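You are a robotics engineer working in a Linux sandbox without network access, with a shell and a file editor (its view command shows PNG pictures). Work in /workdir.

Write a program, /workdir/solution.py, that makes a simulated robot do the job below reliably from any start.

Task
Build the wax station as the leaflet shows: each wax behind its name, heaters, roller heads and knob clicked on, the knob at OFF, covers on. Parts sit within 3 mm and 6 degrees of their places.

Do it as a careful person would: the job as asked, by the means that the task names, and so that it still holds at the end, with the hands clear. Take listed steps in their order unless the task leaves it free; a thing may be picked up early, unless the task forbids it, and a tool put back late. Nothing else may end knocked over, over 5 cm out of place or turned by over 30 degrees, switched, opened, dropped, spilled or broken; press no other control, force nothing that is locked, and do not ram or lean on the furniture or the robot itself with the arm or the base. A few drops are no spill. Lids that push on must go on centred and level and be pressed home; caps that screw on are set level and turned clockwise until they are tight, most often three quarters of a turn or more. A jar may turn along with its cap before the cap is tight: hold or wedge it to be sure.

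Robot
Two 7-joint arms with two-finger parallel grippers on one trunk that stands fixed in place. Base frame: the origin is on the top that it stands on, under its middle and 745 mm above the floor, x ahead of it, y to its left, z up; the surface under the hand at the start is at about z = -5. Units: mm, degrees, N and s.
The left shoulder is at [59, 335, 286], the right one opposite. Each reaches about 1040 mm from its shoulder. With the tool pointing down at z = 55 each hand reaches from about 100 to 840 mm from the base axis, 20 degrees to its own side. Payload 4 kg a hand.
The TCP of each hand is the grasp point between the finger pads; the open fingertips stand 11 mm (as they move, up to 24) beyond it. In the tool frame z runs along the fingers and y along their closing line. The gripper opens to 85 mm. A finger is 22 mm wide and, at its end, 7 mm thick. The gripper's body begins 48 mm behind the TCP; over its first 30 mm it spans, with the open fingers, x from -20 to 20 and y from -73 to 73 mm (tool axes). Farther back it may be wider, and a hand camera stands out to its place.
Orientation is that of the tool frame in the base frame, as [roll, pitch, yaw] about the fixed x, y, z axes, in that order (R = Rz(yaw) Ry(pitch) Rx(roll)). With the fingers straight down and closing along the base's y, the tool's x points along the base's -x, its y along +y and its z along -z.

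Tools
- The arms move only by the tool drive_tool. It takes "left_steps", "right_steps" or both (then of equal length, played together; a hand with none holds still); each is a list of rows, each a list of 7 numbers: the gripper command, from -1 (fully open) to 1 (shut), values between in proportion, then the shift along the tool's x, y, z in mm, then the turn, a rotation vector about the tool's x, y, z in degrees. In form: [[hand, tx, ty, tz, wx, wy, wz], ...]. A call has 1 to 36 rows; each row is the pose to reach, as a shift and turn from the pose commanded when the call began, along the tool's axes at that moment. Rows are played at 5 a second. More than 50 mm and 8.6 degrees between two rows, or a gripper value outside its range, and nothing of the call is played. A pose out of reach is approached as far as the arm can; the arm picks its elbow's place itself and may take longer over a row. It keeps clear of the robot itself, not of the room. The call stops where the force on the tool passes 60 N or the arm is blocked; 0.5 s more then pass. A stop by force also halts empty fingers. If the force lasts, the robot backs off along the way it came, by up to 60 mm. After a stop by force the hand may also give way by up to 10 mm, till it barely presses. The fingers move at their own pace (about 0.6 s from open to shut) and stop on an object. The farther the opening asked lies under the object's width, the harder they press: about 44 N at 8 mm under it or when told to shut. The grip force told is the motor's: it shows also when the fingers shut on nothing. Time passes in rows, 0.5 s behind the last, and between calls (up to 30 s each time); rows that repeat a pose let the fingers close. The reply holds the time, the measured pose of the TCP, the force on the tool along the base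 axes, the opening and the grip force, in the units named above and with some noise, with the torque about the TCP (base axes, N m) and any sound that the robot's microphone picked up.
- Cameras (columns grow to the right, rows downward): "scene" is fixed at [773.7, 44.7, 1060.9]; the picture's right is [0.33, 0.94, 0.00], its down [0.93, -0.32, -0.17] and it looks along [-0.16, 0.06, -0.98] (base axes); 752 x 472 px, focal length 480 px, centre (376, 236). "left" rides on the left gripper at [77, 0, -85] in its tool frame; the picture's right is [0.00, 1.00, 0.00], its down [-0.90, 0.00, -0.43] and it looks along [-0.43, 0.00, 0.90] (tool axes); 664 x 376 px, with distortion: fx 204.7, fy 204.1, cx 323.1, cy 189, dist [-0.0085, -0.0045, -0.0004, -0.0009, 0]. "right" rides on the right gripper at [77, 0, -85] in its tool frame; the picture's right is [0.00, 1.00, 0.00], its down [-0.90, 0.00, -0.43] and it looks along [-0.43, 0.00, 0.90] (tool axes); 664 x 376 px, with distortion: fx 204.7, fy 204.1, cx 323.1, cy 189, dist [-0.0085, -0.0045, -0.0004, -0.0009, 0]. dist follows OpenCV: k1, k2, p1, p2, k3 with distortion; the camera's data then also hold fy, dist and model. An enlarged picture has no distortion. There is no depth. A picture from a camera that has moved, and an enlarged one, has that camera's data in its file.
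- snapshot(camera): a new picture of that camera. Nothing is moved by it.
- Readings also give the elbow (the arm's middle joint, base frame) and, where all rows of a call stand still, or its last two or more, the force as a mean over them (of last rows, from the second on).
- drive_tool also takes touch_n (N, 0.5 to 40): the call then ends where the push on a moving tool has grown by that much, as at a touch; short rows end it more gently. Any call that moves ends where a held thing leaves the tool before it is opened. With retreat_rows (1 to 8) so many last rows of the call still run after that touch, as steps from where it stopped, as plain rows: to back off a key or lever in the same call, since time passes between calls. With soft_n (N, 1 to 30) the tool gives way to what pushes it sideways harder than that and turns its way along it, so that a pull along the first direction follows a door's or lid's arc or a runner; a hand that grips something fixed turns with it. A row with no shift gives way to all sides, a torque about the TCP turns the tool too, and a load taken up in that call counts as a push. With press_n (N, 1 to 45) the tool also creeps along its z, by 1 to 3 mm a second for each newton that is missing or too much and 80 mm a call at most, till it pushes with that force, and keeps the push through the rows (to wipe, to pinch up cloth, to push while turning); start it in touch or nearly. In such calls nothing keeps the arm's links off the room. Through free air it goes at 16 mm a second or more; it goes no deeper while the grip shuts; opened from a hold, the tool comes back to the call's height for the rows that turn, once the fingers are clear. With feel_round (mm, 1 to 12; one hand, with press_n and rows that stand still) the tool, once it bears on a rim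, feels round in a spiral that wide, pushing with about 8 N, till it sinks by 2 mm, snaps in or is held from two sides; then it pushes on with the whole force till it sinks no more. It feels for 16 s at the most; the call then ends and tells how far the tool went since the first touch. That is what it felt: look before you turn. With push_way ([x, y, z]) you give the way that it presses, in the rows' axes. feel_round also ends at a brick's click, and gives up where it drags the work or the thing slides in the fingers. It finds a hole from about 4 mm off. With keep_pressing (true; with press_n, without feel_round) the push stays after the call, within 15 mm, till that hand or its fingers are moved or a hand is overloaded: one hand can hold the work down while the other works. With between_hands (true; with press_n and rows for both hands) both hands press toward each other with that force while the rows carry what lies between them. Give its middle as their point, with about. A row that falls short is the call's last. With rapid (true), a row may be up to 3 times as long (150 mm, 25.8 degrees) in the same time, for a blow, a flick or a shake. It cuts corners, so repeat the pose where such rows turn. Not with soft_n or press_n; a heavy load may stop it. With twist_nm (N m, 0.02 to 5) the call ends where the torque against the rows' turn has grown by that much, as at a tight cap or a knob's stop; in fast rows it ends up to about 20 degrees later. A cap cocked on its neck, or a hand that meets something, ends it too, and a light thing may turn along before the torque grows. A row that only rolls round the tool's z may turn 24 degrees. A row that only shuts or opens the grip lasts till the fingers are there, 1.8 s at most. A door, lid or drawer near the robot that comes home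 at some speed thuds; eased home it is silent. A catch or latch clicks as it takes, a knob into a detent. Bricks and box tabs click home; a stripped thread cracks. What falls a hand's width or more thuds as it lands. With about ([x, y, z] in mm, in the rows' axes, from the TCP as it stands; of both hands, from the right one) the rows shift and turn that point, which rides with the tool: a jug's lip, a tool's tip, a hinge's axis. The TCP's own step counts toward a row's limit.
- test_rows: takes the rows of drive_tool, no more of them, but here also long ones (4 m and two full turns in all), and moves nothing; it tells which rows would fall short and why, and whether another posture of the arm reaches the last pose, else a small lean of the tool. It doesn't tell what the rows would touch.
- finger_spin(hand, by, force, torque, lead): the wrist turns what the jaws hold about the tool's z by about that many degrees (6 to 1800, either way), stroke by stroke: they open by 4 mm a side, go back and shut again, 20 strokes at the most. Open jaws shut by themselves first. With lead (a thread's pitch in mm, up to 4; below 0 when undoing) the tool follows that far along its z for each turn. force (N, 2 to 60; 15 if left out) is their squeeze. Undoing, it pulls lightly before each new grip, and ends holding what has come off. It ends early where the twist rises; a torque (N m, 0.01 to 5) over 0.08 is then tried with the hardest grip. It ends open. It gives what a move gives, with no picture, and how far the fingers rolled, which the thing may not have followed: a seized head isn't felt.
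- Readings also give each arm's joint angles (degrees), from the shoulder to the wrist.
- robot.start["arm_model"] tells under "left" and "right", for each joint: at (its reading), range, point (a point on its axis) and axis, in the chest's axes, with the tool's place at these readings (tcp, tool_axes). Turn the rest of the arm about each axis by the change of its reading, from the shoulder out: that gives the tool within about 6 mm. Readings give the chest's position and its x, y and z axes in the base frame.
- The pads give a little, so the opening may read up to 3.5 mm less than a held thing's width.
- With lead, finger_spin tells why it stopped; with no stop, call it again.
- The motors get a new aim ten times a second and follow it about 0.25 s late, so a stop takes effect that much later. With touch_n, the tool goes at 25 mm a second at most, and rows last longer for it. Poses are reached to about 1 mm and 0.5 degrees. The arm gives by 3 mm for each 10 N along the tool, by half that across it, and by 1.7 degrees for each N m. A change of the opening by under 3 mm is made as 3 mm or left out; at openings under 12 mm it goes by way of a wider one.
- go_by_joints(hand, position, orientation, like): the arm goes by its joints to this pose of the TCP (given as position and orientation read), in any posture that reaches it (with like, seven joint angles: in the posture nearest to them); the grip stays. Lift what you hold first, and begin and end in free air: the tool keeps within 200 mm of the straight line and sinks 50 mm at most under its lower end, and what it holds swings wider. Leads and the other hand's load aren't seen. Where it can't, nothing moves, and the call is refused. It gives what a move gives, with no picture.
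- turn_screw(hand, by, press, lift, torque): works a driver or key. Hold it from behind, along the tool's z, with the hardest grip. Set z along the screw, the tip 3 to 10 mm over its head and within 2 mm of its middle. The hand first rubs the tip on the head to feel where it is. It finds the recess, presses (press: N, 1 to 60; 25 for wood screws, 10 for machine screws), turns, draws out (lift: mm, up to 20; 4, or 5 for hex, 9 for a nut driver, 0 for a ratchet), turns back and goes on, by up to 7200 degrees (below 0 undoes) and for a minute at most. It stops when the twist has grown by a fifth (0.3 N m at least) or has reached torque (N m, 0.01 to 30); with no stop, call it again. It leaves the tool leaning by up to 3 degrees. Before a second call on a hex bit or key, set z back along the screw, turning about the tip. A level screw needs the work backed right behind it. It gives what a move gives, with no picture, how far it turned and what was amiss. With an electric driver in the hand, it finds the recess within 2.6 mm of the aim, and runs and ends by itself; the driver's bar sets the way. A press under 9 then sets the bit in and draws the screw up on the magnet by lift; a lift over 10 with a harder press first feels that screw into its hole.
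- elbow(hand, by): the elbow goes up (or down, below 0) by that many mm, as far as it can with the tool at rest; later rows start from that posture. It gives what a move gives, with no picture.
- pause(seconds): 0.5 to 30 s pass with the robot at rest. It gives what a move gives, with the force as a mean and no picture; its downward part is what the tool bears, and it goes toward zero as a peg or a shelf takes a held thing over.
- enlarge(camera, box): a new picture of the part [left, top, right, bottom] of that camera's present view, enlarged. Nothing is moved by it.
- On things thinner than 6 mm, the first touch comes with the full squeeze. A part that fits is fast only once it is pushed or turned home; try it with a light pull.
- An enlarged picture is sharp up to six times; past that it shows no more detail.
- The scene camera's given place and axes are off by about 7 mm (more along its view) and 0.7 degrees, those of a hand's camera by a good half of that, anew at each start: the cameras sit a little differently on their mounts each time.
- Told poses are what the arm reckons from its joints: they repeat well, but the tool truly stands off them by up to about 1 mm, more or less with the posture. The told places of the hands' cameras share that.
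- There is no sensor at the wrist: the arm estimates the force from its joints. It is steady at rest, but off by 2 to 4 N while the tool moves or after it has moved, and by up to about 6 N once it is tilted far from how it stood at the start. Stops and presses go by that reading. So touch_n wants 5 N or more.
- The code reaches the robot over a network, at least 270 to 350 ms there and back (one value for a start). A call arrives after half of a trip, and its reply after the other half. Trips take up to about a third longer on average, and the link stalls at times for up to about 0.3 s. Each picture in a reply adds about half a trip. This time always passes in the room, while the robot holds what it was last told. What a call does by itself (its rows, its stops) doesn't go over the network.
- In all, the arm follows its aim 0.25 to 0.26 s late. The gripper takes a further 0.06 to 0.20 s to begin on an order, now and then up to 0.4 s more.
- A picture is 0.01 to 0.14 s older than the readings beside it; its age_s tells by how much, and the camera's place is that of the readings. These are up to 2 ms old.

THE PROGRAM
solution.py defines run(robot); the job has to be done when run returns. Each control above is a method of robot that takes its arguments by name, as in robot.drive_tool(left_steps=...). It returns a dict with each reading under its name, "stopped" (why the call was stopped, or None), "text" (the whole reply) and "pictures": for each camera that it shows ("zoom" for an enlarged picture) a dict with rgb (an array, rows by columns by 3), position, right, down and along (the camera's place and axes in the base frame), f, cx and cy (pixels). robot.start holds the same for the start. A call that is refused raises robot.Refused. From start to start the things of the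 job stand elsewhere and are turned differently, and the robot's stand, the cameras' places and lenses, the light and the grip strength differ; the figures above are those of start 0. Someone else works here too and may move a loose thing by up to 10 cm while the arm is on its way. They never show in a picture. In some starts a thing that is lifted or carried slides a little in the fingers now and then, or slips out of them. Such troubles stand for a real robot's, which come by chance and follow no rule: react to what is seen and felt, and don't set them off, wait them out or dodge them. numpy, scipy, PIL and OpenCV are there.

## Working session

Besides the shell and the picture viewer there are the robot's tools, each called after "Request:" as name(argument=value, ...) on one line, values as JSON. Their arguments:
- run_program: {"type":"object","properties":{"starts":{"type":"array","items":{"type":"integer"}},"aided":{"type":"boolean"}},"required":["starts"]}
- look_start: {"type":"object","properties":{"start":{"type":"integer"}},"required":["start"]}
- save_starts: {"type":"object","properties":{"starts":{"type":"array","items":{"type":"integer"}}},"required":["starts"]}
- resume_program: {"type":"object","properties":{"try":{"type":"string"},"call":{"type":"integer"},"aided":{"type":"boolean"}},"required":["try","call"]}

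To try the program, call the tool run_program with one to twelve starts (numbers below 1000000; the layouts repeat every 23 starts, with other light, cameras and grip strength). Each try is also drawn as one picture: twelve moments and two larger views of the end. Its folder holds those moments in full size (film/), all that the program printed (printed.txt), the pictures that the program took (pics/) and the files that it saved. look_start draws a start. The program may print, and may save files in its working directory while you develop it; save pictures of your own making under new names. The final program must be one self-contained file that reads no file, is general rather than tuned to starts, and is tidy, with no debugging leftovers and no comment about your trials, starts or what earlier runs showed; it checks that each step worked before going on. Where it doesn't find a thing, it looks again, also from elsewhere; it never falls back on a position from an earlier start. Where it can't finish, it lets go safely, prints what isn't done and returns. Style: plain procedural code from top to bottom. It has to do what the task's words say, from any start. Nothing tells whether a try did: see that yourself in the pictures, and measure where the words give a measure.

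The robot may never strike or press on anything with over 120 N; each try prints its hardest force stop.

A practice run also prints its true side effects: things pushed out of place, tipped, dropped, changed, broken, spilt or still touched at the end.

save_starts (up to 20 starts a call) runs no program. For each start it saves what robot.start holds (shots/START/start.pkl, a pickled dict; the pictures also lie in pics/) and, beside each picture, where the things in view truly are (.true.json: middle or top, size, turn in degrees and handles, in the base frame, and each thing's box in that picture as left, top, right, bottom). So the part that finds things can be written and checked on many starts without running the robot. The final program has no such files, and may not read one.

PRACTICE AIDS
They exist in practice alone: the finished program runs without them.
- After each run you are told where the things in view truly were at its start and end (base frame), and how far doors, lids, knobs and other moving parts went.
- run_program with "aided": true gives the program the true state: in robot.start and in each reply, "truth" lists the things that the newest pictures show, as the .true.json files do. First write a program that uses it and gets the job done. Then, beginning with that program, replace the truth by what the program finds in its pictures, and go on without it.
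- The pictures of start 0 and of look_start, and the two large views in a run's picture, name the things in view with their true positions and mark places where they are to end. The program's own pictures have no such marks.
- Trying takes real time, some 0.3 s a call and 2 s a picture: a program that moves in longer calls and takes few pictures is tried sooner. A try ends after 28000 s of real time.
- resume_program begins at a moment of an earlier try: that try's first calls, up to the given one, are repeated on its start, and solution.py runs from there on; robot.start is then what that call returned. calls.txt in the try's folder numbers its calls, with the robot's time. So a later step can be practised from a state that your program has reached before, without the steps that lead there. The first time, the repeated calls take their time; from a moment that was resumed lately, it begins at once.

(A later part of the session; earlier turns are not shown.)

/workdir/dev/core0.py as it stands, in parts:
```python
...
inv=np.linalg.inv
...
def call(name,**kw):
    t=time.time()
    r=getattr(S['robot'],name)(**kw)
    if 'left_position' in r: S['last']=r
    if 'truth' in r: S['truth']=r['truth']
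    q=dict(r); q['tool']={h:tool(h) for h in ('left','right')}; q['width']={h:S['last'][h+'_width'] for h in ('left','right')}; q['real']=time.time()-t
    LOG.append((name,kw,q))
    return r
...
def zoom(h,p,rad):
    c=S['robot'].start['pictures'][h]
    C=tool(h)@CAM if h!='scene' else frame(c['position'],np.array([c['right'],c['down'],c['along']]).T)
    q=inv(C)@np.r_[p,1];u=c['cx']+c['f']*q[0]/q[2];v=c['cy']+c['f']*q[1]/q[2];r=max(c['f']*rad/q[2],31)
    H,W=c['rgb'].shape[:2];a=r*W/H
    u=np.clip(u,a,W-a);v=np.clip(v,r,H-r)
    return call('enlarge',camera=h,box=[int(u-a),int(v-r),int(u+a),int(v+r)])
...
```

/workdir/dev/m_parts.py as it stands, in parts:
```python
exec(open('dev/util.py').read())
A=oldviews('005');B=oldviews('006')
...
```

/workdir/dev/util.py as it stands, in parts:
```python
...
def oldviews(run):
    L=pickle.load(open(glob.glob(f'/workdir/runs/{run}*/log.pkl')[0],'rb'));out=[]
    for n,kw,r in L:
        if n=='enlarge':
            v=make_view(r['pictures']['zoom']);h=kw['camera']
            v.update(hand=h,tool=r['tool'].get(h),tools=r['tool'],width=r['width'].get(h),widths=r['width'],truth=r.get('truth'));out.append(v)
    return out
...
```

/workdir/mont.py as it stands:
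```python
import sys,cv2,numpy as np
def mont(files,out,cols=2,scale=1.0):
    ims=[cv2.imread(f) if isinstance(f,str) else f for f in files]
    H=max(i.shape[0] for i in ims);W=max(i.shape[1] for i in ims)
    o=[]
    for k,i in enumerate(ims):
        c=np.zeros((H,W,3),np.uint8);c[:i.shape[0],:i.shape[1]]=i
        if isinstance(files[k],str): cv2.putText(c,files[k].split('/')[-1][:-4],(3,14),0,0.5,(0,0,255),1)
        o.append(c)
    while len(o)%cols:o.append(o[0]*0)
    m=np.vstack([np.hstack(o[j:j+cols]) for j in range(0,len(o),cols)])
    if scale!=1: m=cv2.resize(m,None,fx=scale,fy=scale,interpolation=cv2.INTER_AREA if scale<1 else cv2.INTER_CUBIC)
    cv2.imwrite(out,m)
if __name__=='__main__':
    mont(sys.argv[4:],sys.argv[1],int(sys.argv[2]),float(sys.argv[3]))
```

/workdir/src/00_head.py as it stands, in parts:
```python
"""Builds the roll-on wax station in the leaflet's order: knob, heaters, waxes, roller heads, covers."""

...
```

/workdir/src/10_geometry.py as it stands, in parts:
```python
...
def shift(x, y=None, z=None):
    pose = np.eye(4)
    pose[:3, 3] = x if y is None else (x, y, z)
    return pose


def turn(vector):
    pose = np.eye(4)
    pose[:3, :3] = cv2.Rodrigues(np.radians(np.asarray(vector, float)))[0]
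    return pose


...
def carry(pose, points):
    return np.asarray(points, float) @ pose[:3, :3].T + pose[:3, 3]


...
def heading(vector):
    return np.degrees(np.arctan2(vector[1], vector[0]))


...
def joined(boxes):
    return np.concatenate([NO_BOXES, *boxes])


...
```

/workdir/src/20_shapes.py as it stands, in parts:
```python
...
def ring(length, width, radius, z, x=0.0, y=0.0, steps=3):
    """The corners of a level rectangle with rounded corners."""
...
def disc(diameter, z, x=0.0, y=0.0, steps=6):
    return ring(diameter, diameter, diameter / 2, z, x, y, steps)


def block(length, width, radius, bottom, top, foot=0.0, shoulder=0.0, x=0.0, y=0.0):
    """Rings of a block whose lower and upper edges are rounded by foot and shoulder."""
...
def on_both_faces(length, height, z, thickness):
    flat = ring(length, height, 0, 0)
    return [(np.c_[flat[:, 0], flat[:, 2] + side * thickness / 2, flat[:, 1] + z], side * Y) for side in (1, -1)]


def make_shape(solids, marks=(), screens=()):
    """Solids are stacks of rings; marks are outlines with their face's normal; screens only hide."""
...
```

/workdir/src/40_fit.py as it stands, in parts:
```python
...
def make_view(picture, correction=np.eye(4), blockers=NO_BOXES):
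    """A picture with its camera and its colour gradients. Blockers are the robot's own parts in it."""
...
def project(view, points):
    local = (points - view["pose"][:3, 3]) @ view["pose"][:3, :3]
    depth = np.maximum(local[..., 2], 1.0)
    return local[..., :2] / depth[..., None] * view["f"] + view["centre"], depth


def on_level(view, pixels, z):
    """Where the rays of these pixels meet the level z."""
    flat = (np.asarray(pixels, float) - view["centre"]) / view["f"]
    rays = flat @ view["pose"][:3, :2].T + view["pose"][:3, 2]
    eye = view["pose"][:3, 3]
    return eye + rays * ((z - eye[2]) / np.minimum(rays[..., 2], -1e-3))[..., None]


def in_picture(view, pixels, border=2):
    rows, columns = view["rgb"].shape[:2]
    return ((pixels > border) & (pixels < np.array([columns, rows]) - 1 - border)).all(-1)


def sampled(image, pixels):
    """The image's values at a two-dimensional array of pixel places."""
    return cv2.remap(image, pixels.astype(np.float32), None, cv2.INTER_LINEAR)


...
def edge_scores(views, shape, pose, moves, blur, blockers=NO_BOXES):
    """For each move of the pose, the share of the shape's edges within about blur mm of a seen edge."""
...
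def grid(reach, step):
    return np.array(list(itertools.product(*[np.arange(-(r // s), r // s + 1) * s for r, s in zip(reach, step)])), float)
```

```bash
cd /workdir; R=$(ls -d runs/*|tail -1); cut -c1-300 $R/printed.txt | grep -v "EXTRA {'stopped': None}" | sed 's/ real.*//; s/  */ /g'
```

```text
move right [ 450. -480. 300.] err [-0.1 0.5 -0.4] [-0.1 0.1 0.2] F [-0.4, 0.6, 0.2] w 85.1 None t 3.3
[426.8, 170.8, 340.2] [-180.0, 0.0, 179.9] [450.5, -479.8, 300.2] [-180.0, -0.1, 89.9]
 [350.1 170.3 425.3] [ 4.305e-01 -8.000e-04 -9.026e-01]
[426.8, 170.8, 340.2] [-180.0, 0.0, 179.9] [450.5, -479.8, 300.2] [-180.0, -0.1, 89.9]
 [350.1 170.3 425.3] [ 4.305e-01 -8.000e-04 -9.025e-01]
[426.8, 170.8, 340.2] [-180.0, 0.0, 179.9] [450.5, -479.8, 300.2] [-180.0, -0.1, 89.9]
 [350.1 170.3 425.3] [ 4.305e-01 -8.000e-04 -9.026e-01]
[426.8, 170.8, 340.2] [-180.0, 0.0, 179.9] [450.5, -479.8, 300.2] [-180.0, -0.1, 89.9]
 [350.1 170.3 425.3] [ 4.305e-01 -8.000e-04 -9.026e-01]
move left [605.6 -7.8 230. ] err [-0.2 0.5 -0.1] [ 0.2 -0.1 -0.2] F [0.2, 0.6, -1.1] w 85.1 None t 12.9
jaws 45 45.1 0.0 [0.2, 0.7, -1.1]
move left [605.6 -7.8 74. ] err [-0.5 0.4 -0.6] [-0.4 -0.1 0.2] F [0.3, 0.2, -0.9] w 45.1 None t 16.6
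move left [605.6 -7.8 74. ] err [ 0.2 -0.2 -0.1] [0.1 0. 0.2] F [0.5, 0.4, -1.4] w 45.1 None t 17.6
move left [605.6 -7.8 29. ] err [0.1 0.5 0.6] [ 0.1 -0. -0.3] F [1.4, 0.3, -2.2] w 45.1 None t 19.4
move left [605.6 -7.8 29. ] err [ 0.7 -0.7 -0.5] [0.1 0. 0.2] F [2.1, 0.7, -2.3] w 45.1 None t 20.4
jaws 0 26.9 45.3 [2.0, 0.7, -2.2]
 EXTRA {'stopped': None, "left joints allow a turn about the tool's z of": [40.0, -360.0]}
move left [605.6 -7.8 240. ] err [-0.3 -0.3 0.2] [ 0.1 0.1 -0.3] F [-0.4, 0.0, 0.2] w 26.9 None t 25.2
move left [523.4 97.6 240. ] err [-0.5 -1. -0.3] [ 0. -0.2 0.16] F [1.1, 0.0, -2.4] w 26.9 None t 29.1
move left [523.4 97.6 63. ] err [ 0.7 -0.3 0.1] [ 0.2 -0.2 0.26] F [1.0, 0.6, -1.0] w 26.9 None t 31.4
move left [523.4 97.6 63. ] err [-0.5 0.8 -0. ] [ 0. 0.3 -0.24] F [0.7, -0.2, -1.1] w 26.9 None t 32.4
move left [523.4 97.6 63. ] err [-0.3 -0.2 0.1] [-0.1 0.3 -0.24] F [0.2, 0.1, -1.2] w 26.9 None t 33.4
move left [523.4 97.6 63. ] err [ 0.2 -0. 0.1] [ 0.1 -0.6 0.26] F [0.8, 0.7, -1.1] w 26.9 None t 34.4
seat z 48.97
rel 16 {'touch_n': 7} [523.3, 97.1, 50.6] [-179.9, 0.5, -94.5] F [0.7, 1.3, 0.3] 26.9 36.9
 EXTRA {'stopped': "stopped in row 6 (left hand): the force on the tool changed by as much as was asked; the commanded pose now lies on the row's line, as far along as the tool got", "left joints allow a turn about the tool's z of": [150.0, -290.0], 'stopped in row 6 (left hand)': "the force on t
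rel 0 {'press_n': 12} [523.3, 96.9, 50.4] [-179.9, 0.5, -94.5] F [-3.2, 3.5, 12.9] 26.9 39.0
 EXTRA {'stopped': None, "left joints allow a turn about the tool's z of": [150.0, -290.0]}
rel 0 {'press_n': 25} [523.4, 96.8, 50.3] [-179.9, 0.5, -94.5] F [-7.6, 4.7, 25.5] 26.9 40.6
 EXTRA {'stopped': None, "left joints allow a turn about the tool's z of": [150.0, -290.0]}
rel 0 {'press_n': 40} [523.5, 95.9, 43.1] [-179.7, 0.4, -94.5] F [-10.0, 5.8, 36.0] 26.9 42.2
 EXTRA {'stopped': None, "left joints allow a turn about the tool's z of": [150.0, -290.0]}
rel -1 {} [523.6, 95.9, 43.1] [-179.7, 0.3, -94.5] F [-10.2, 5.1, 36.7] 26.9 44.1
 EXTRA {'stopped': None, "left joints allow a turn about the tool's z of": [150.0, -290.0]}
rel -2 {} [523.6, 95.9, 43.1] [-179.7, 0.3, -94.5] F [-8.5, 4.1, 30.8] 26.9 45.5
 EXTRA {'stopped': None, "left joints allow a turn about the tool's z of": [150.0, -290.0]}
jaws 40 39.7 0.0 [0.1, -0.4, -0.3]
 EXTRA {'stopped': None, "left joints allow a turn about the tool's z of": [150.0, -290.0]}
move left [523.4 97.6 240. ] err [-1.3 -0.7 16.2] [-0.5 0. -0.24] F [0.1, 0.1, -1.6] w 39.7 None t 49.6
[18.7, 33.3, -12.8, 77.2, 7.2, 70.7, 62.1] [280.1, 261.1, 638.1] 51.1
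 EXTRA {'stopped': None, 'left hand out of reach, approached as far as the arm can': 'row 1'}
move left [450. 400. 300.] err [-0.4 -0.2 -0.4] [ 0.1 -0.1 0.2] F [0.5, -1.6, -1.5] w 39.7 None t 53.9
move right [ 450. -383.3 230. ] err [-0.1 -0.4 -0.4] [-0.1 -0.2 -0.03] F [-1.4, -0.1, -1.3] w 85.1 None t 55.5
jaws 52 52.0 0.0 [-1.5, 0.2, -1.4]
move right [ 450. -383.3 121.4] err [0.9 0.3 0.3] [-0. -0.1 -0.03] F [-1.2, -0.4, 0.8] w 52.0 None t 59.0
move right [ 450. -383.3 121.4] err [-0.8 -0. -0.1] [-0.1 -0.1 -0.03] F [-1.3, -0.2, 1.1] w 52.0 None t 60.0
move right [ 450. -383.3 76.4] err [ 0.7 -0.3 0.3] [0.3 0.3 0.07] F [-0.4, -0.2, -0.1] w 52.0 None t 61.6
move right [ 450. -383.3 76.4] err [-0.1 -0.3 -0.8] [-0.1 -0.1 0.17] F [-0.9, -0.4, -0.8] w 52.0 None t 62.7
jaws 0 38.1 45.7 [-0.9, -0.8, -1.0]
 EXTRA {'stopped': None, "right joints allow a turn about the tool's z of": [330.0, -140.0]}
move right [ 450. -383.3 240. ] err [-0. -0.3 0.1] [-0.1 0. -0.33] F [-0.4, -1.1, -1.7] w 38.1 None t 67.2
move right [ 494.7 -181. 240. ] err [-0. 0.6 0.4] [-0. 0.2 0.16] F [-1.0, -0.6, -0.7] w 38.1 None t 70.0
move right [ 494.7 -181. 112.4] err [-0.3 -0.4 -0.7] [-0.1 0.1 0.16] F [0.0, -0.3, -0.6] w 38.1 None t 72.1
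move right [ 494.7 -181. 112.4] err [-0.4 -0.3 0.3] [ 0.1 -0.4 -0.34] F [0.0, -1.0, -0.7] w 38.1 None t 73.1
move right [ 494.7 -181. 112.4] err [-0.2 0.7 -0.3] [-0. 0.1 0.16] F [-0.9, -0.4, -1.5] w 38.1 None t 74.1
move right [ 494.7 -181. 112.4] err [ 0.1 -0. 0.1] [-0. 0.1 0.16] F [-0.6, -0.5, -1.3] w 38.1 None t 75.1
seat z 96.37
rel 18 {'touch_n': 7} [494.6, -181.3, 98.3] [179.7, 0.0, 85.6] F [1.2, -1.6, 0.7] 38.1 77.7
 EXTRA {'stopped': "stopped in row 6 (right hand): the force on the tool changed by as much as was asked; the commanded pose now lies on the row's line, as far along as the tool got", "right joints allow a turn about the tool's z of": [300.0, -160.0], 'stopped in row 6 (right hand)': "the force o
rel 0 {'press_n': 12} [495.0, -180.9, 98.2] [179.7, 0.1, 85.6] F [-1.1, -2.6, 10.7] 38.1 79.8
 EXTRA {'stopped': None, "right joints allow a turn about the tool's z of": [300.0, -160.0]}
rel 0 {'press_n': 25} [495.3, -180.4, 97.8] [179.8, 0.3, 85.6] F [-4.5, -4.3, 24.6] 38.1 81.4
 EXTRA {'stopped': None, "right joints allow a turn about the tool's z of": [300.0, -160.0]}
rel 0 {'press_n': 40} [495.2, -181.5, 97.2] [179.8, 0.1, 85.7] F [-9.5, -7.9, 39.7] 38.1 83.0
 EXTRA {'stopped': None, "right joints allow a turn about the tool's z of": [300.0, -160.0], 'heard': 'snap'}
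rel -1 {} [495.2, -181.4, 97.2] [179.8, 0.1, 85.7] F [-8.6, -7.5, 37.4] 38.1 84.8
 EXTRA {'stopped': None, "right joints allow a turn about the tool's z of": [300.0, -160.0]}
rel -2 {} [495.3, -181.4, 97.2] [179.8, 0.1, 85.7] F [-7.7, -7.0, 33.4] 38.1 86.2
 EXTRA {'stopped': None, "right joints allow a turn about the tool's z of": [300.0, -160.0]}
jaws 55 54.7 0.1 [-1.5, -0.1, 0.6]
 EXTRA {'stopped': None, "right joints allow a turn about the tool's z of": [300.0, -160.0]}
move right [ 494.7 -181. 240. ] err [ 0.3 -0.7 15.7] [ 0.1 0.1 -0.34] F [0.7, 0.8, 0.6] w 54.7 None t 89.9
move right [ 450. -480. 300.] err [-0.2 -1.3 0.7] [ 0.1 0.2 -0. ] F [0.1, 0.7, -0.5] w 54.7 None t 93.1
move left [476.9 246.3 230. ] err [ 0.5 0.3 -0.5] [-0.1 0.1 -0.07] F [1.5, 0.2, -1.2] w 39.7 None t 95.7
jaws 45 44.8 0.1 [1.7, 0.0, -1.2]
move left [476.9 246.3 147.4] err [ 0.1 -0.2 0. ] [-0.2 -0. 0.03] F [0.6, -0.2, 0.7] w 44.8 None t 99.0
move left [476.9 246.3 147.4] err [ 0.1 0. -0.4] [0.3 0. 0.13] F [0.7, -0.1, 0.0] w 44.8 None t 100.0
move left [476.9 246.3 102.4] err [-0.4 0.1 0.5] [ 0.3 -0.1 0.03] F [0.0, 0.2, 0.6] w 44.8 None t 101.6
move left [476.9 246.3 102.4] err [ 0.3 -1.1 -0.2] [-0.2 0.1 0.03] F [-0.3, 0.7, -0.4] w 44.8 None t 102.6
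jaws 0 24.0 45.6 [0.0, 0.8, -0.3]
 EXTRA {'stopped': None, "left joints allow a turn about the tool's z of": [210.0, -260.0]}
move left [476.9 246.3 240. ] err [ 0.1 -0.5 -0.5] [-0.2 0.1 0.03] F [1.6, -1.0, -3.4] w 24.0 None t 106.9
move left [ 494.7 -181. 240. ] err [-311.8 35.1 0.7] [ 2.000e-02 -2.300e-01 -4.474e+01] F [1.1, 1.5, -2.0] w 0.0 stopped in row 5 (left hand): the held thing left the tool; the commanded pose is now the measured one t 108.8
move left [ 494.7 -181. 211.4] err [ 0.8 -0.2 -0.9] [-0.1 -0.1 -0.04] F [1.5, -0.1, 0.2] w 0.0 None t 112.1
move left [ 494.7 -181. 211.4] err [-0.5 0.1 0.2] [ 0. -0. -0.04] F [1.5, -0.6, 0.3] w 0.0 None t 113.1
move left [ 494.7 -181. 211.4] err [-0.4 0. 0.6] [-0.1 -0.1 -0.04] F [1.5, -0.3, -0.3] w 0.0 None t 114.1
move left [ 494.7 -181. 211.4] err [ 0.6 0.6 -0.4] [-0.1 -0.1 -0.04] F [1.7, 0.0, 0.2] w 0.0 None t 115.1
seat z 128.37
rel 85 {'touch_n': 7} [495.0, -181.3, 126.4] [-179.9, -0.2, -94.2] F [1.0, 0.4, 0.0] 0.0 122.2
 EXTRA {'stopped': None, "left joints allow a turn about the tool's z of": [150.0, -230.0]}
rel 0 {'press_n': 12} [494.7, -181.3, 106.5] [-179.9, -0.2, -94.2] F [2.2, -0.1, 0.5] 0.0 124.2
 EXTRA {'stopped': None, "left joints allow a turn about the tool's z of": [150.0, -230.0]}
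rel 0 {'press_n': 25} [494.9, -182.2, 96.5] [-179.5, -0.6, -94.2] F [-4.1, 7.4, 18.9] 0.0 125.8
 EXTRA {'stopped': None, "left joints allow a turn about the tool's z of": [150.0, -230.0]}
rel 0 {'press_n': 40} [494.9, -182.3, 96.4] [-179.3, -1.0, -94.0] F [-10.2, 14.0, 39.0] 0.0 127.4
 EXTRA {'stopped': None, "left joints allow a turn about the tool's z of": [150.0, -230.0]}
rel -1 {} [495.0, -182.4, 96.3] [-179.3, -1.1, -94.1] F [-8.7, 12.8, 37.0] 0.0 129.3
 EXTRA {'stopped': None, "left joints allow a turn about the tool's z of": [150.0, -230.0]}
rel -2 {} [495.0, -182.6, 96.2] [-179.3, -1.2, -94.1] F [-9.3, 12.7, 33.9] 0.0 130.7
 EXTRA {'stopped': None, "left joints allow a turn about the tool's z of": [150.0, -230.0]}
jaws 45 0.0 0.0 [3.0, -1.3, 1.0]
 EXTRA {'stopped': None, "left joints allow a turn about the tool's z of": [150.0, -230.0]}
move left [ 494.7 -181. 240. ] err [ 1.9 -1.4 37.3] [-1. -0.4 -0.04] F [1.4, 1.1, -14.7] w 0.0 None t 138.9
move left [450. 400. 300.] err [ 0.5 -0.5 -12.4] [0.2 0.6 0.3] F [1.7, -0.3, -15.1] w 0.0 None t 143.5
 
```

```bash
cd /workdir; R=$(ls -d runs/*|tail -1); python3 - <<E
from mont import mont
import glob
f=sorted(glob.glob('$R/pics/*zoom.png'));print(len(f))
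mont([f[i] for i in (2,5,7,8,12,14,17,20,21)],'pics/a.png',3,.9)
E
```

```text
27
```

View /workdir/pics/a.png

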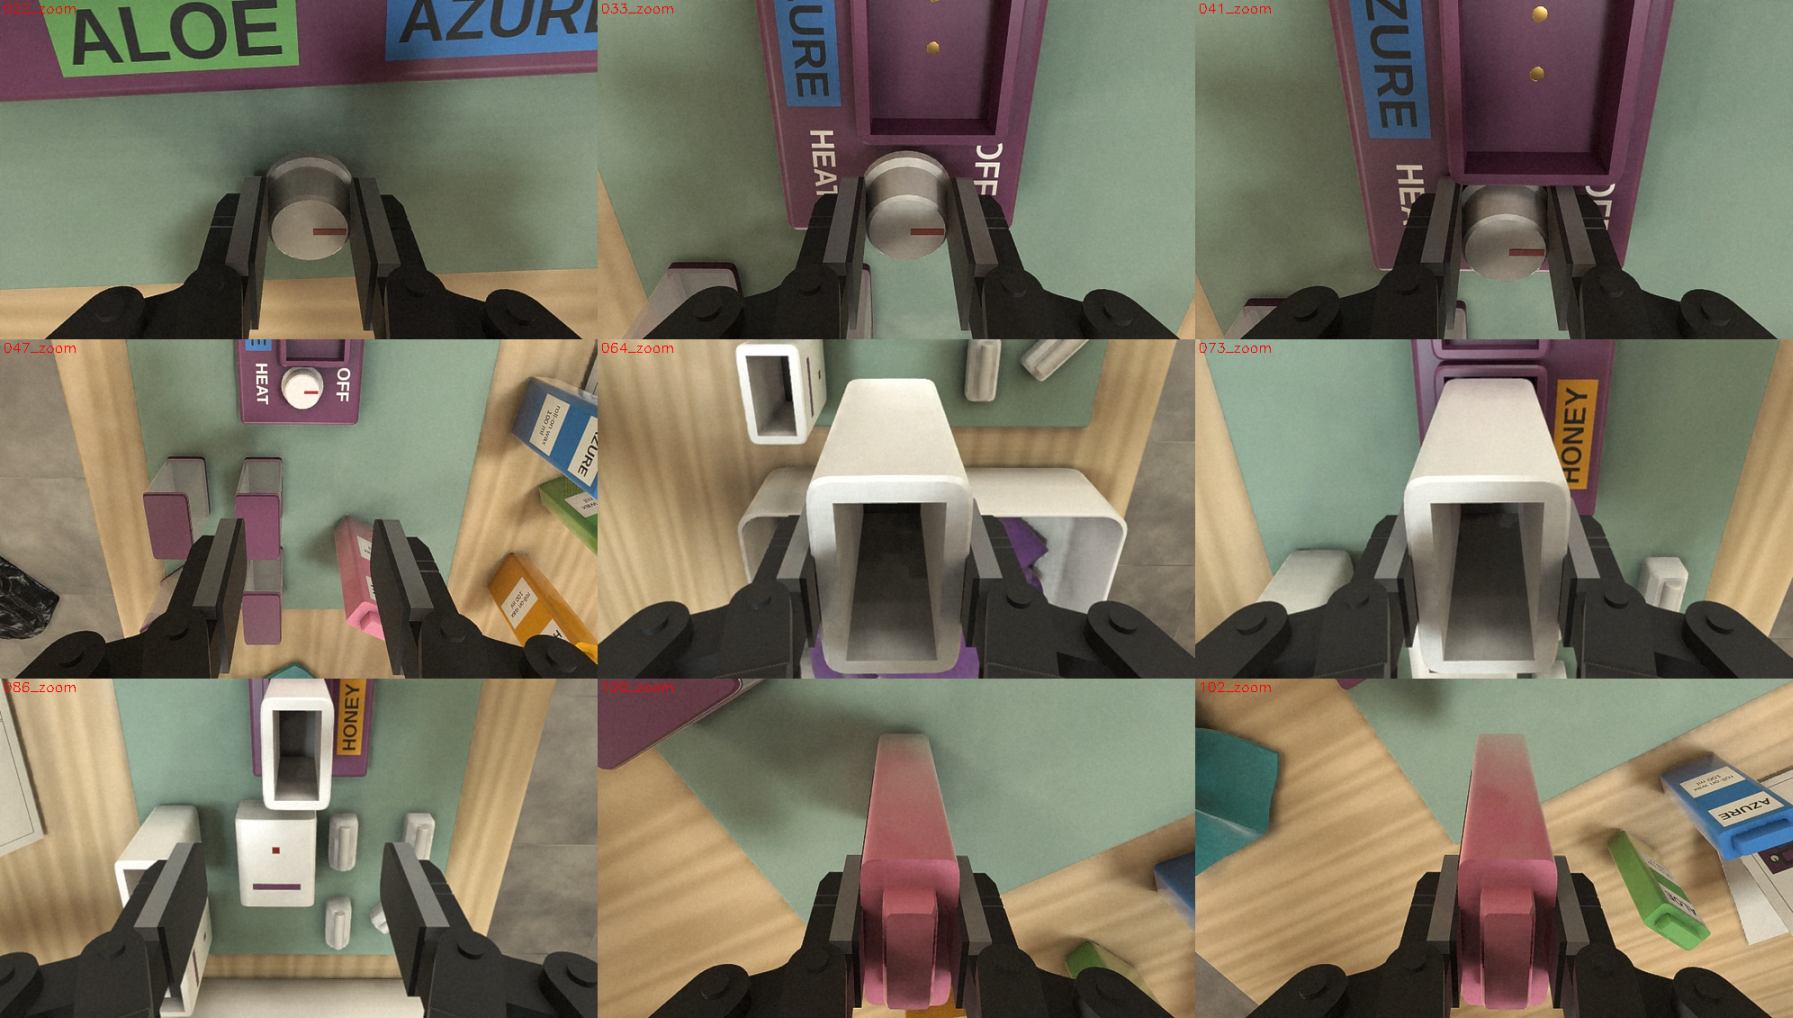

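```bash
cd /workdir
cat > src/30_models.py <<'E'
# ----------------------------------------------------------------------------------------------
# The kit. A part's frame is at the middle of its foot, x along its length, z up. The dock's frame
# is on its plate amid the four pockets, x toward the knob, y toward the word OFF.
# ----------------------------------------------------------------------------------------------

WAXES = ("honey", "rose", "aloe", "azure")
POCKETS = (-114.0, -38.0, 38.0, 114.0)
SHAFT = (166.0, -8.0)
LABEL_Y = -39.0
DOCK_HEIGHT = 20.0
MAT_HEIGHT = 8.0
SIZES = dict(knob=(30, 30, 19), heater=(64, 38, 85), wax=(50, 24, 113), head=(49, 23, 23), cover=(58, 32, 62))

ROLLER = [np.c_[np.full(13, x), r * np.cos(np.linspace(0, np.pi, 13)), 18 + r * np.sin(np.linspace(0, np.pi, 13))]
          for x, r in ((-21.3, 4), (-20.3, 5), (20.3, 5), (21.3, 4))]
SHAPES = dict(
    dock=make_shape(
        [block(360, 90, 4, -18, 0, 4, 4, 18, -10)],
        [(ring(65, 39, 0, 12, x), Z) for x in POCKETS]
        + [(ring(56, 18, 0, 0.4, x, LABEL_Y), Z) for x in POCKETS]
        + [(disc(4, 0.3, x + side, 0, 3), Z) for x in POCKETS for side in (-8, 8)]
        + [(ring(4.1, 2.1, 0, 10, *SHAFT), Z)],
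        [block(74, 48, 0, -1, 12, x=x) for x in POCKETS]),
    knob=make_shape([[disc(30, 0), disc(30, 4)], [disc(25.2, 4), disc(24.1, 19)]],
                    [(ring(2, 9.7, 0, 19.2, 0, 5.6), Z)]),
    heater=make_shape([block(64, 38, 6, 0, 85, 2.2, 1.4)],
                      [(ring(51.1, 25.1, 0, 85), Z)] + on_both_faces(40, 6, 63, 38.4) + on_both_faces(6, 6, 27, 38.4)),
    wax=make_shape([block(50, 24, 4, 0, 105, 3), block(34, 13, 2, 105, 113, 0, 1.8)],
                   on_both_faces(38, 22, 90, 24.6) + on_both_faces(38, 26, 44, 24.6)),
    head=make_shape([[ring(49, 23, 4, 0), ring(49, 23, 4, 12), ring(47.2, 16, 3.2, 17)], ROLLER]),
    cover=make_shape([block(57.2, 31, 2.6, 0, 61.7)]))
DOCK_BOXES = joined([box((-162, -55, -DOCK_HEIGHT), (198, 35, 0)), box((-151, -23.5, 0), (151, 23.5, 12))])


E
cat > dev/m_room.py <<'E'
exec(open('dev/util.py').read())
ids=sorted(int(x) for x in os.listdir('shots'));out={};ims=[]
for i in ids:
    st=pickle.load(open(f'shots/{i}/start.pkl','rb'));v=make_view(st['pictures']['scene'])
    hsv=cv2.cvtColor(v['smooth']/255,cv2.COLOR_RGB2HSV)
    m=((hsv[...,0]>295)&(hsv[...,0]<350)&(hsv[...,1]>.2)).astype('u1');m=cv2.morphologyEx(m,cv2.MORPH_CLOSE,np.ones((3,3)))
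    n,L,S_,_=cv2.connectedComponentsWithStats(m);best=(0,)
    for k in range(1,n):
        if S_[k,4]<800: continue
        P=on_level(v,np.argwhere(L==k)[:,::-1],22)[:,:2].astype('f4');c,s,a=cv2.minAreaRect(P)
        if s[0]<s[1]: s=s[::-1];a+=90
        if s[0]<250: continue
        for f in (0,180):
          for da in range(-6,7,2):
            T=shift(*c,22)@turn([0,0,a+f+da])@shift(-18,10,0);G=grid((48,48,0),(3,3,1));sc=edge_scores([v],SHAPES['dock'],T,G,3)
            if sc.max()>best[0]:best=(sc.max(),shift(G[sc.argmax()])@T)
    T,q=fit([v],SHAPES['dock'],best[1],(5,5,10,.3,.3,2),4,slack=.01);out[i]=T
    print(i,T[:3,3],round(heading(T[:3,0]),1),round(q,2),'| shoulders in dock frame',carry(inv(T),[[60,330,0],[60,-330,0]])[:,:2].ravel().round())
    Xg,Yg=np.meshgrid(np.arange(-750,800,2.5),np.arange(620,-220,-2.5))
    P=carry(T,np.dstack([Xg,Yg,Xg*0-20]));im=sampled(v['rgb'],project(v,P)[0])[...,::-1].copy()
    for x in range(-700,800,100):
        for y in range(-200,620,100): cv2.circle(im,(int((x+750)/2.5),int((620-y)/2.5)),1 if x or y else 4,(0,0,255),-1)
    cv2.putText(im,str(i),(5,330),0,.7,(0,0,255),2);ims.append(im)
pickle.dump(out,open('dev/docks.pkl','wb'))
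mont([ims[k] for k in (1,2,3,5,6,7,8,10,11,13,17,18)],'pics/a.png',3,1)
E
python3 dev/m_room.py
```

```text
0 [509.27  32.86  20.89] 96.4 0.63 | shoulders in dock frame [ 346.  413. -310.  487.]
2 [500.08 -90.44  42.11] 84.2 0.71 | shoulders in dock frame [ 374.  480. -283.  413.]
3 [ 569.54 -110.06   23.15] 129.7 0.57 | shoulders in dock frame [664. 111. 156. 533.]
4 [494.27 -61.44  34.11] 84.0 0.66 | shoulders in dock frame [ 344.  473. -313.  403.]
5 [ 462.44 -559.85   20.77] 2.8 0.18 | shoulders in dock frame [-358.  909. -391.  249.]
6 [ 566.78 -126.46   15.06] 127.2 0.63 | shoulders in dock frame [670. 128. 144. 527.]
7 [ 563.55 -296.5    16.36] 94.0 0.74 | shoulders in dock frame [660. 458.   2. 505.]
8 [471.97 -99.89  14.43] 83.4 0.69 | shoulders in dock frame [ 380.  458. -276.  383.]
9 [568.29 -85.51  26.46] 129.2 0.67 | shoulders in dock frame [643. 132. 131. 548.]
10 [515.43  21.11   9.86] 95.4 0.82 | shoulders in dock frame [ 350.  424. -307.  487.]
11 [462.46 -35.79  21.89] 90.8 0.56 | shoulders in dock frame [ 372.  397. -288.  407.]
12 [ 559.97 -122.46   21.5 ] 130.1 0.61 | shoulders in dock frame [668.  91. 163. 516.]
13 [502.12 -97.36  30.2 ] 92.7 0.64 | shoulders in dock frame [ 448.  421. -211.  453.]
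14 [556.76 181.75  18.77] 83.5 0.75 | shoulders in dock frame [  91.  510. -564.  436.]
15 [464.83  15.65  24.12] 86.9 0.74 | shoulders in dock frame [ 292.  421. -367.  385.]
16 [ 575.26 -311.03   15.77] 95.4 0.73 | shoulders in dock frame [687. 452.  30. 515.]Traceback (most recent call last):
  File "/workdir/dev/m_room.py", line 17, in <module>
    T,q=fit([v],SHAPES['dock'],best[1],(5,5,10,.3,.3,2),4,slack=.01);out[i]=T
                               ~~~~^^^
IndexError: tuple index out of range
```

View /workdir/pics/a.png

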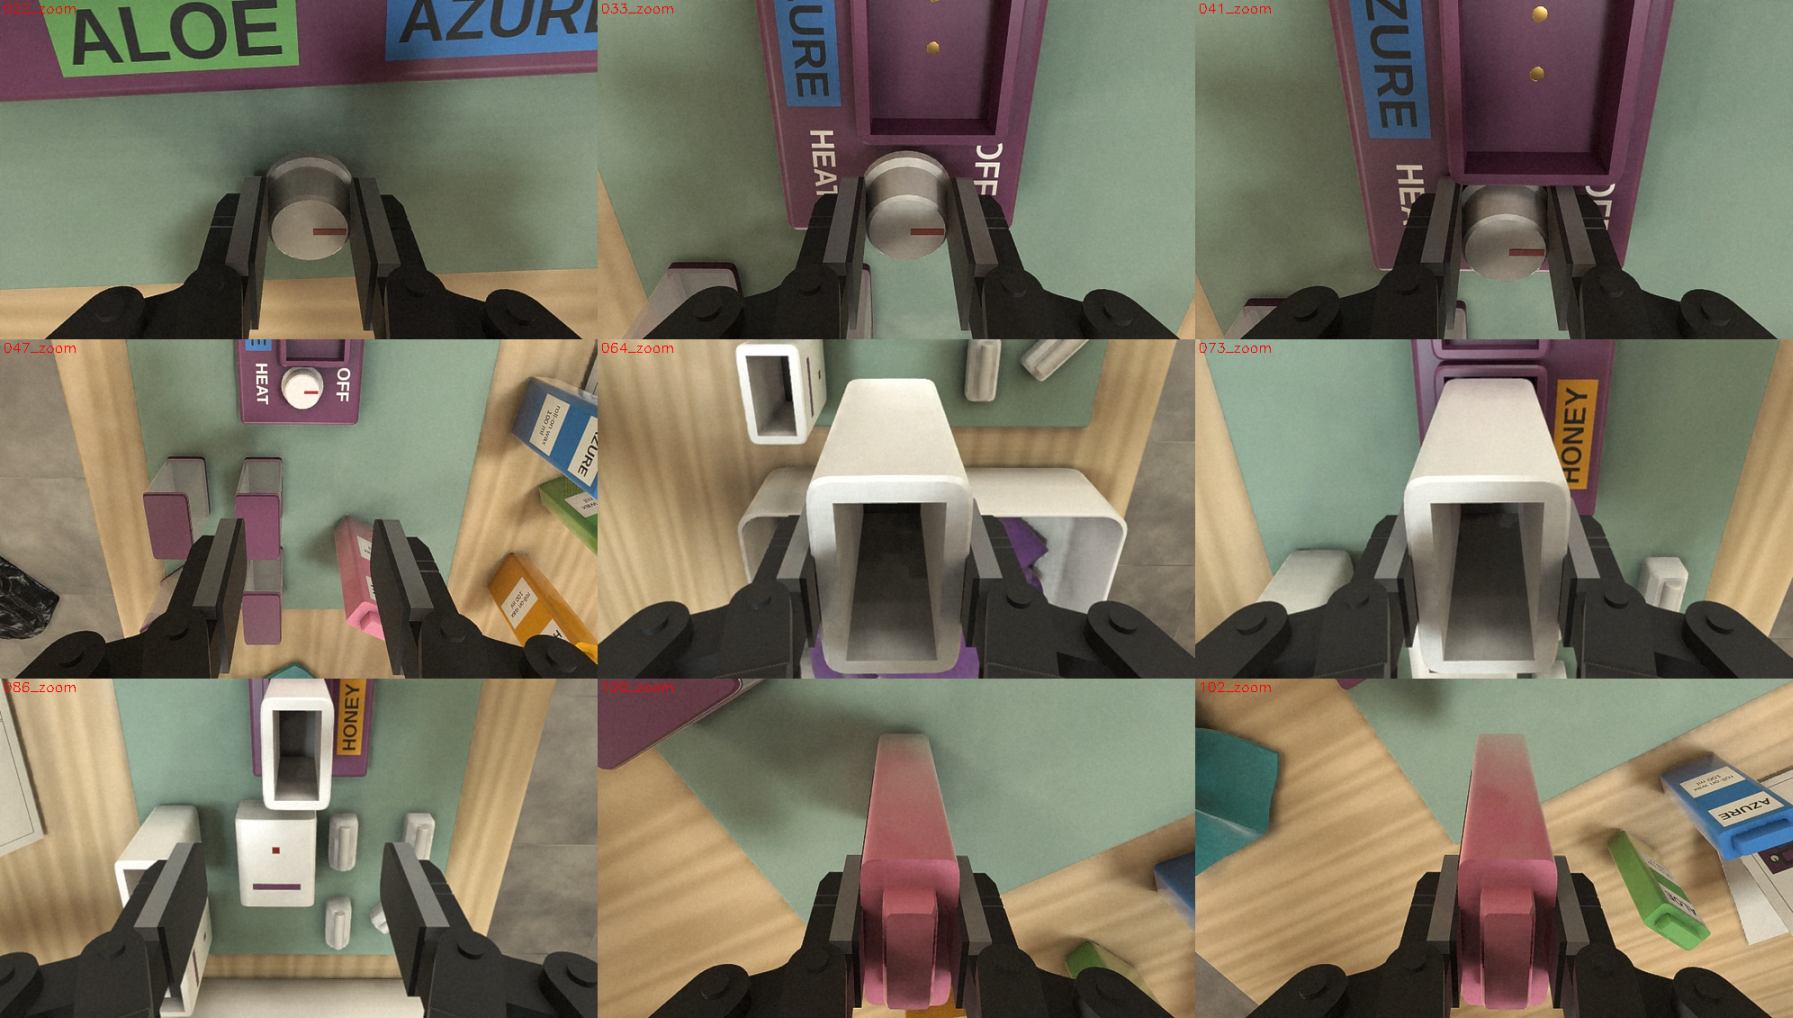

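```bash
cd /workdir; rm pics/a.png; cat > dev/m_room.py <<'E'
exec(open('dev/util.py').read())
ids=sorted(int(x) for x in os.listdir('shots'));out={};ims=[];ST={}
for i in ids:
    st=pickle.load(open(f'shots/{i}/start.pkl','rb'));v=make_view(st['pictures']['scene'])
    hsv=cv2.cvtColor(v['smooth']/255,cv2.COLOR_RGB2HSV)
    m=((hsv[...,0]>200)&(hsv[...,0]<250)&(hsv[...,1]>.2)).astype('u1');m=cv2.morphologyEx(m,cv2.MORPH_CLOSE,np.ones((3,3)))
    n,L,S_,Cn=cv2.connectedComponentsWithStats(m);best=(0,)
    seeds=on_level(v,Cn[1:][S_[1:,4]>30],22)
    for a in range(0,360,3):
        R=turn([0,0,a]);G=(seeds[:,None,None]-carry(R,[(x,LABEL_Y,0) for x in POCKETS])[:,None]+grid((3,3,0),(3,3,1))).reshape(-1,3)
        c=np.array([500,0,22]);sc=edge_scores([v],SHAPES['dock'],shift(c)@R,G-c,3)
        if sc.max()>best[0]:best=(sc.max(),shift(G[sc.argmax()])@R)
    th=[t for c in ('scene',) for t in json.load(open(f'shots/{i}/pics/000_{c}.true.json'))['things']]
    z=[t['foot_top_z'][0] for t in th if t['name']=='roller head'][0]+20
    T,q=fit([v],SHAPES['dock'],shift(0,0,z-22)@best[1],(5,5,.1,.03,.03,2),5,slack=.01);out[i]=T
    print(i,T[:3,3].round(),round(heading(T[:3,0]),1),round(best[0],2),round(q,2))
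    Xg,Yg=np.meshgrid(np.arange(-750,800,2.5),np.arange(620,-220,-2.5))
    P=carry(T,np.dstack([Xg,Yg,Xg*0-20]));im=sampled(v['rgb'],project(v,P)[0])[...,::-1].copy()
    for x in range(-700,800,100):
        for y in range(-200,620,100): cv2.circle(im,(int((x+750)/2.5),int((620-y)/2.5)),1 if x or y else 4,(0,0,255),-1)
    cv2.putText(im,str(i),(5,330),0,.7,(0,0,255),2);ims.append(im)
    pts=[('mat',carry(T,p)) for p in[(0,80,-20),(-100,-90,-20),(100,80,-20)]]+[('wood',carry(T,p)) for p in[(0,-160,-28),(-250,200,-28),(500,250,-28)]]+[('dock',carry(T,(185,-10,0))),('cloth',carry(T,(600,-30,0)))]
    for t in th:
        if t['tilt']==0 and t['name']!='cartridge heater': pts.append((t['name'][:10],np.r_[t['centre'][:2],t['foot_top_z'][1]-3]))
        elif t['name']=='cartridge heater' and t['tilt']: pts.append(('heater',np.r_[t['centre'][:2],t['foot_top_z'][1]]))
    for c in ('scene','left','right'):
        w=make_view(st['pictures'][c]);hs=cv2.cvtColor(w['smooth']/255,cv2.COLOR_RGB2HSV)
        for n,p in pts:
            u=project(w,p)[0]
            if in_picture(w,u) and (c=='scene' or u[1]<210) and hs[int(u[1]),int(u[0]),2]>.22: ST.setdefault(n,[]).append(hs[int(u[1]),int(u[0])])
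for n,a in ST.items(): print(n,len(a),*[np.percentile(np.array(a)[:,k],[10,25,50,75,90]).round(2 if k else 0) for k in range(3)])
pickle.dump(out,open('dev/docks.pkl','wb'))
mont([ims[k] for k in (1,2,3,5,6,7,8,10,11,13,17,18)],'pics/a.png',3,1)
E
python3 dev/m_room.py
```

```text
0 [512.  33.  23.] 95.6 0.78 0.62
2 [495. -84.  24.] 84.2 0.81 0.55
3 [ 570. -110.   25.] 129.6 0.76 0.58
4 [491. -59.  23.] 84.1 0.84 0.61
5 [486.  13.  19.] 92.9 0.77 0.52
6 [ 572. -126.   27.] 128.3 0.82 0.67
7 [ 567. -293.   28.] 94.1 0.81 0.69
8 [476. -94.  27.] 83.3 0.8 0.64
9 [567. -86.  22.] 129.3 0.8 0.62
10 [518.  21.  21.] 95.5 0.85 0.68
11 [463. -36.  24.] 90.8 0.8 0.55
12 [ 559. -124.   24.] 129.1 0.83 0.57
13 [499. -96.  22.] 92.7 0.84 0.64
14 [558. 182.  22.] 83.5 0.8 0.74
15 [465.  16.  25.] 86.9 0.86 0.74
16 [ 578. -312.   25.] 95.4 0.84 0.79
17 [489.  18.  20.] 90.9 0.8 0.67
18 [448. -84.  22.] 83.9 0.78 0.58
19 [498. -60.  19.] 86.6 0.76 0.54
20 [ 546. -234.   21.] 93.6 0.82 0.65
21 [504.  30.  22.] 97.0 0.8 0.66
22 [493.  51.  22.] 89.8 0.82 0.63
23 [508.  27.  25.] 97.2 0.79 0.65
mat 187 [ 88.  98. 108. 123. 134.] [0.12 0.12 0.14 0.15 0.16] [0.49 0.57 0.63 0.67 0.71]
wood 116 [32. 34. 35. 37. 39.] [0.22 0.3  0.34 0.37 0.39] [0.65 0.73 0.8  0.87 0.91]
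dock 67 [251. 327. 331. 337. 341.] [0.16 0.26 0.34 0.37 0.39] [0.44 0.47 0.52 0.55 0.61]
cloth 39 [170. 172. 174. 177. 180.] [0.35 0.43 0.47 0.5  0.53] [0.26 0.3  0.37 0.42 0.5 ]
honey wax  29 [34. 35. 37. 39. 40.] [0.27 0.63 0.75 0.81 0.86] [0.61 0.75 0.82 0.88 0.95]
roller cov 195 [321. 328. 333. 338. 343.] [0.21 0.29 0.35 0.39 0.41] [0.38 0.43 0.48 0.53 0.59]
rose wax c 43 [ 34. 343. 347. 350. 355.] [0.28 0.31 0.35 0.39 0.44] [0.59 0.67 0.84 0.94 0.98]
aloe wax c 34 [ 44.  83. 100. 102. 105.] [0.24 0.34 0.41 0.45 0.47] [0.54 0.59 0.68 0.73 0.76]
roller hea 183 [32. 37. 43. 54. 94.] [0.06 0.08 0.11 0.15 0.18] [0.52 0.63 0.74 0.82 0.89]
azure wax  33 [ 46. 187. 211. 212. 214.] [0.14 0.34 0.55 0.6  0.63] [0.48 0.55 0.64 0.71 0.78]
heater 29 [ 28.  39.  52.  82. 217.] [0.01 0.02 0.04 0.07 0.1 ] [0.74 0.89 0.95 0.98 1.  ]
```

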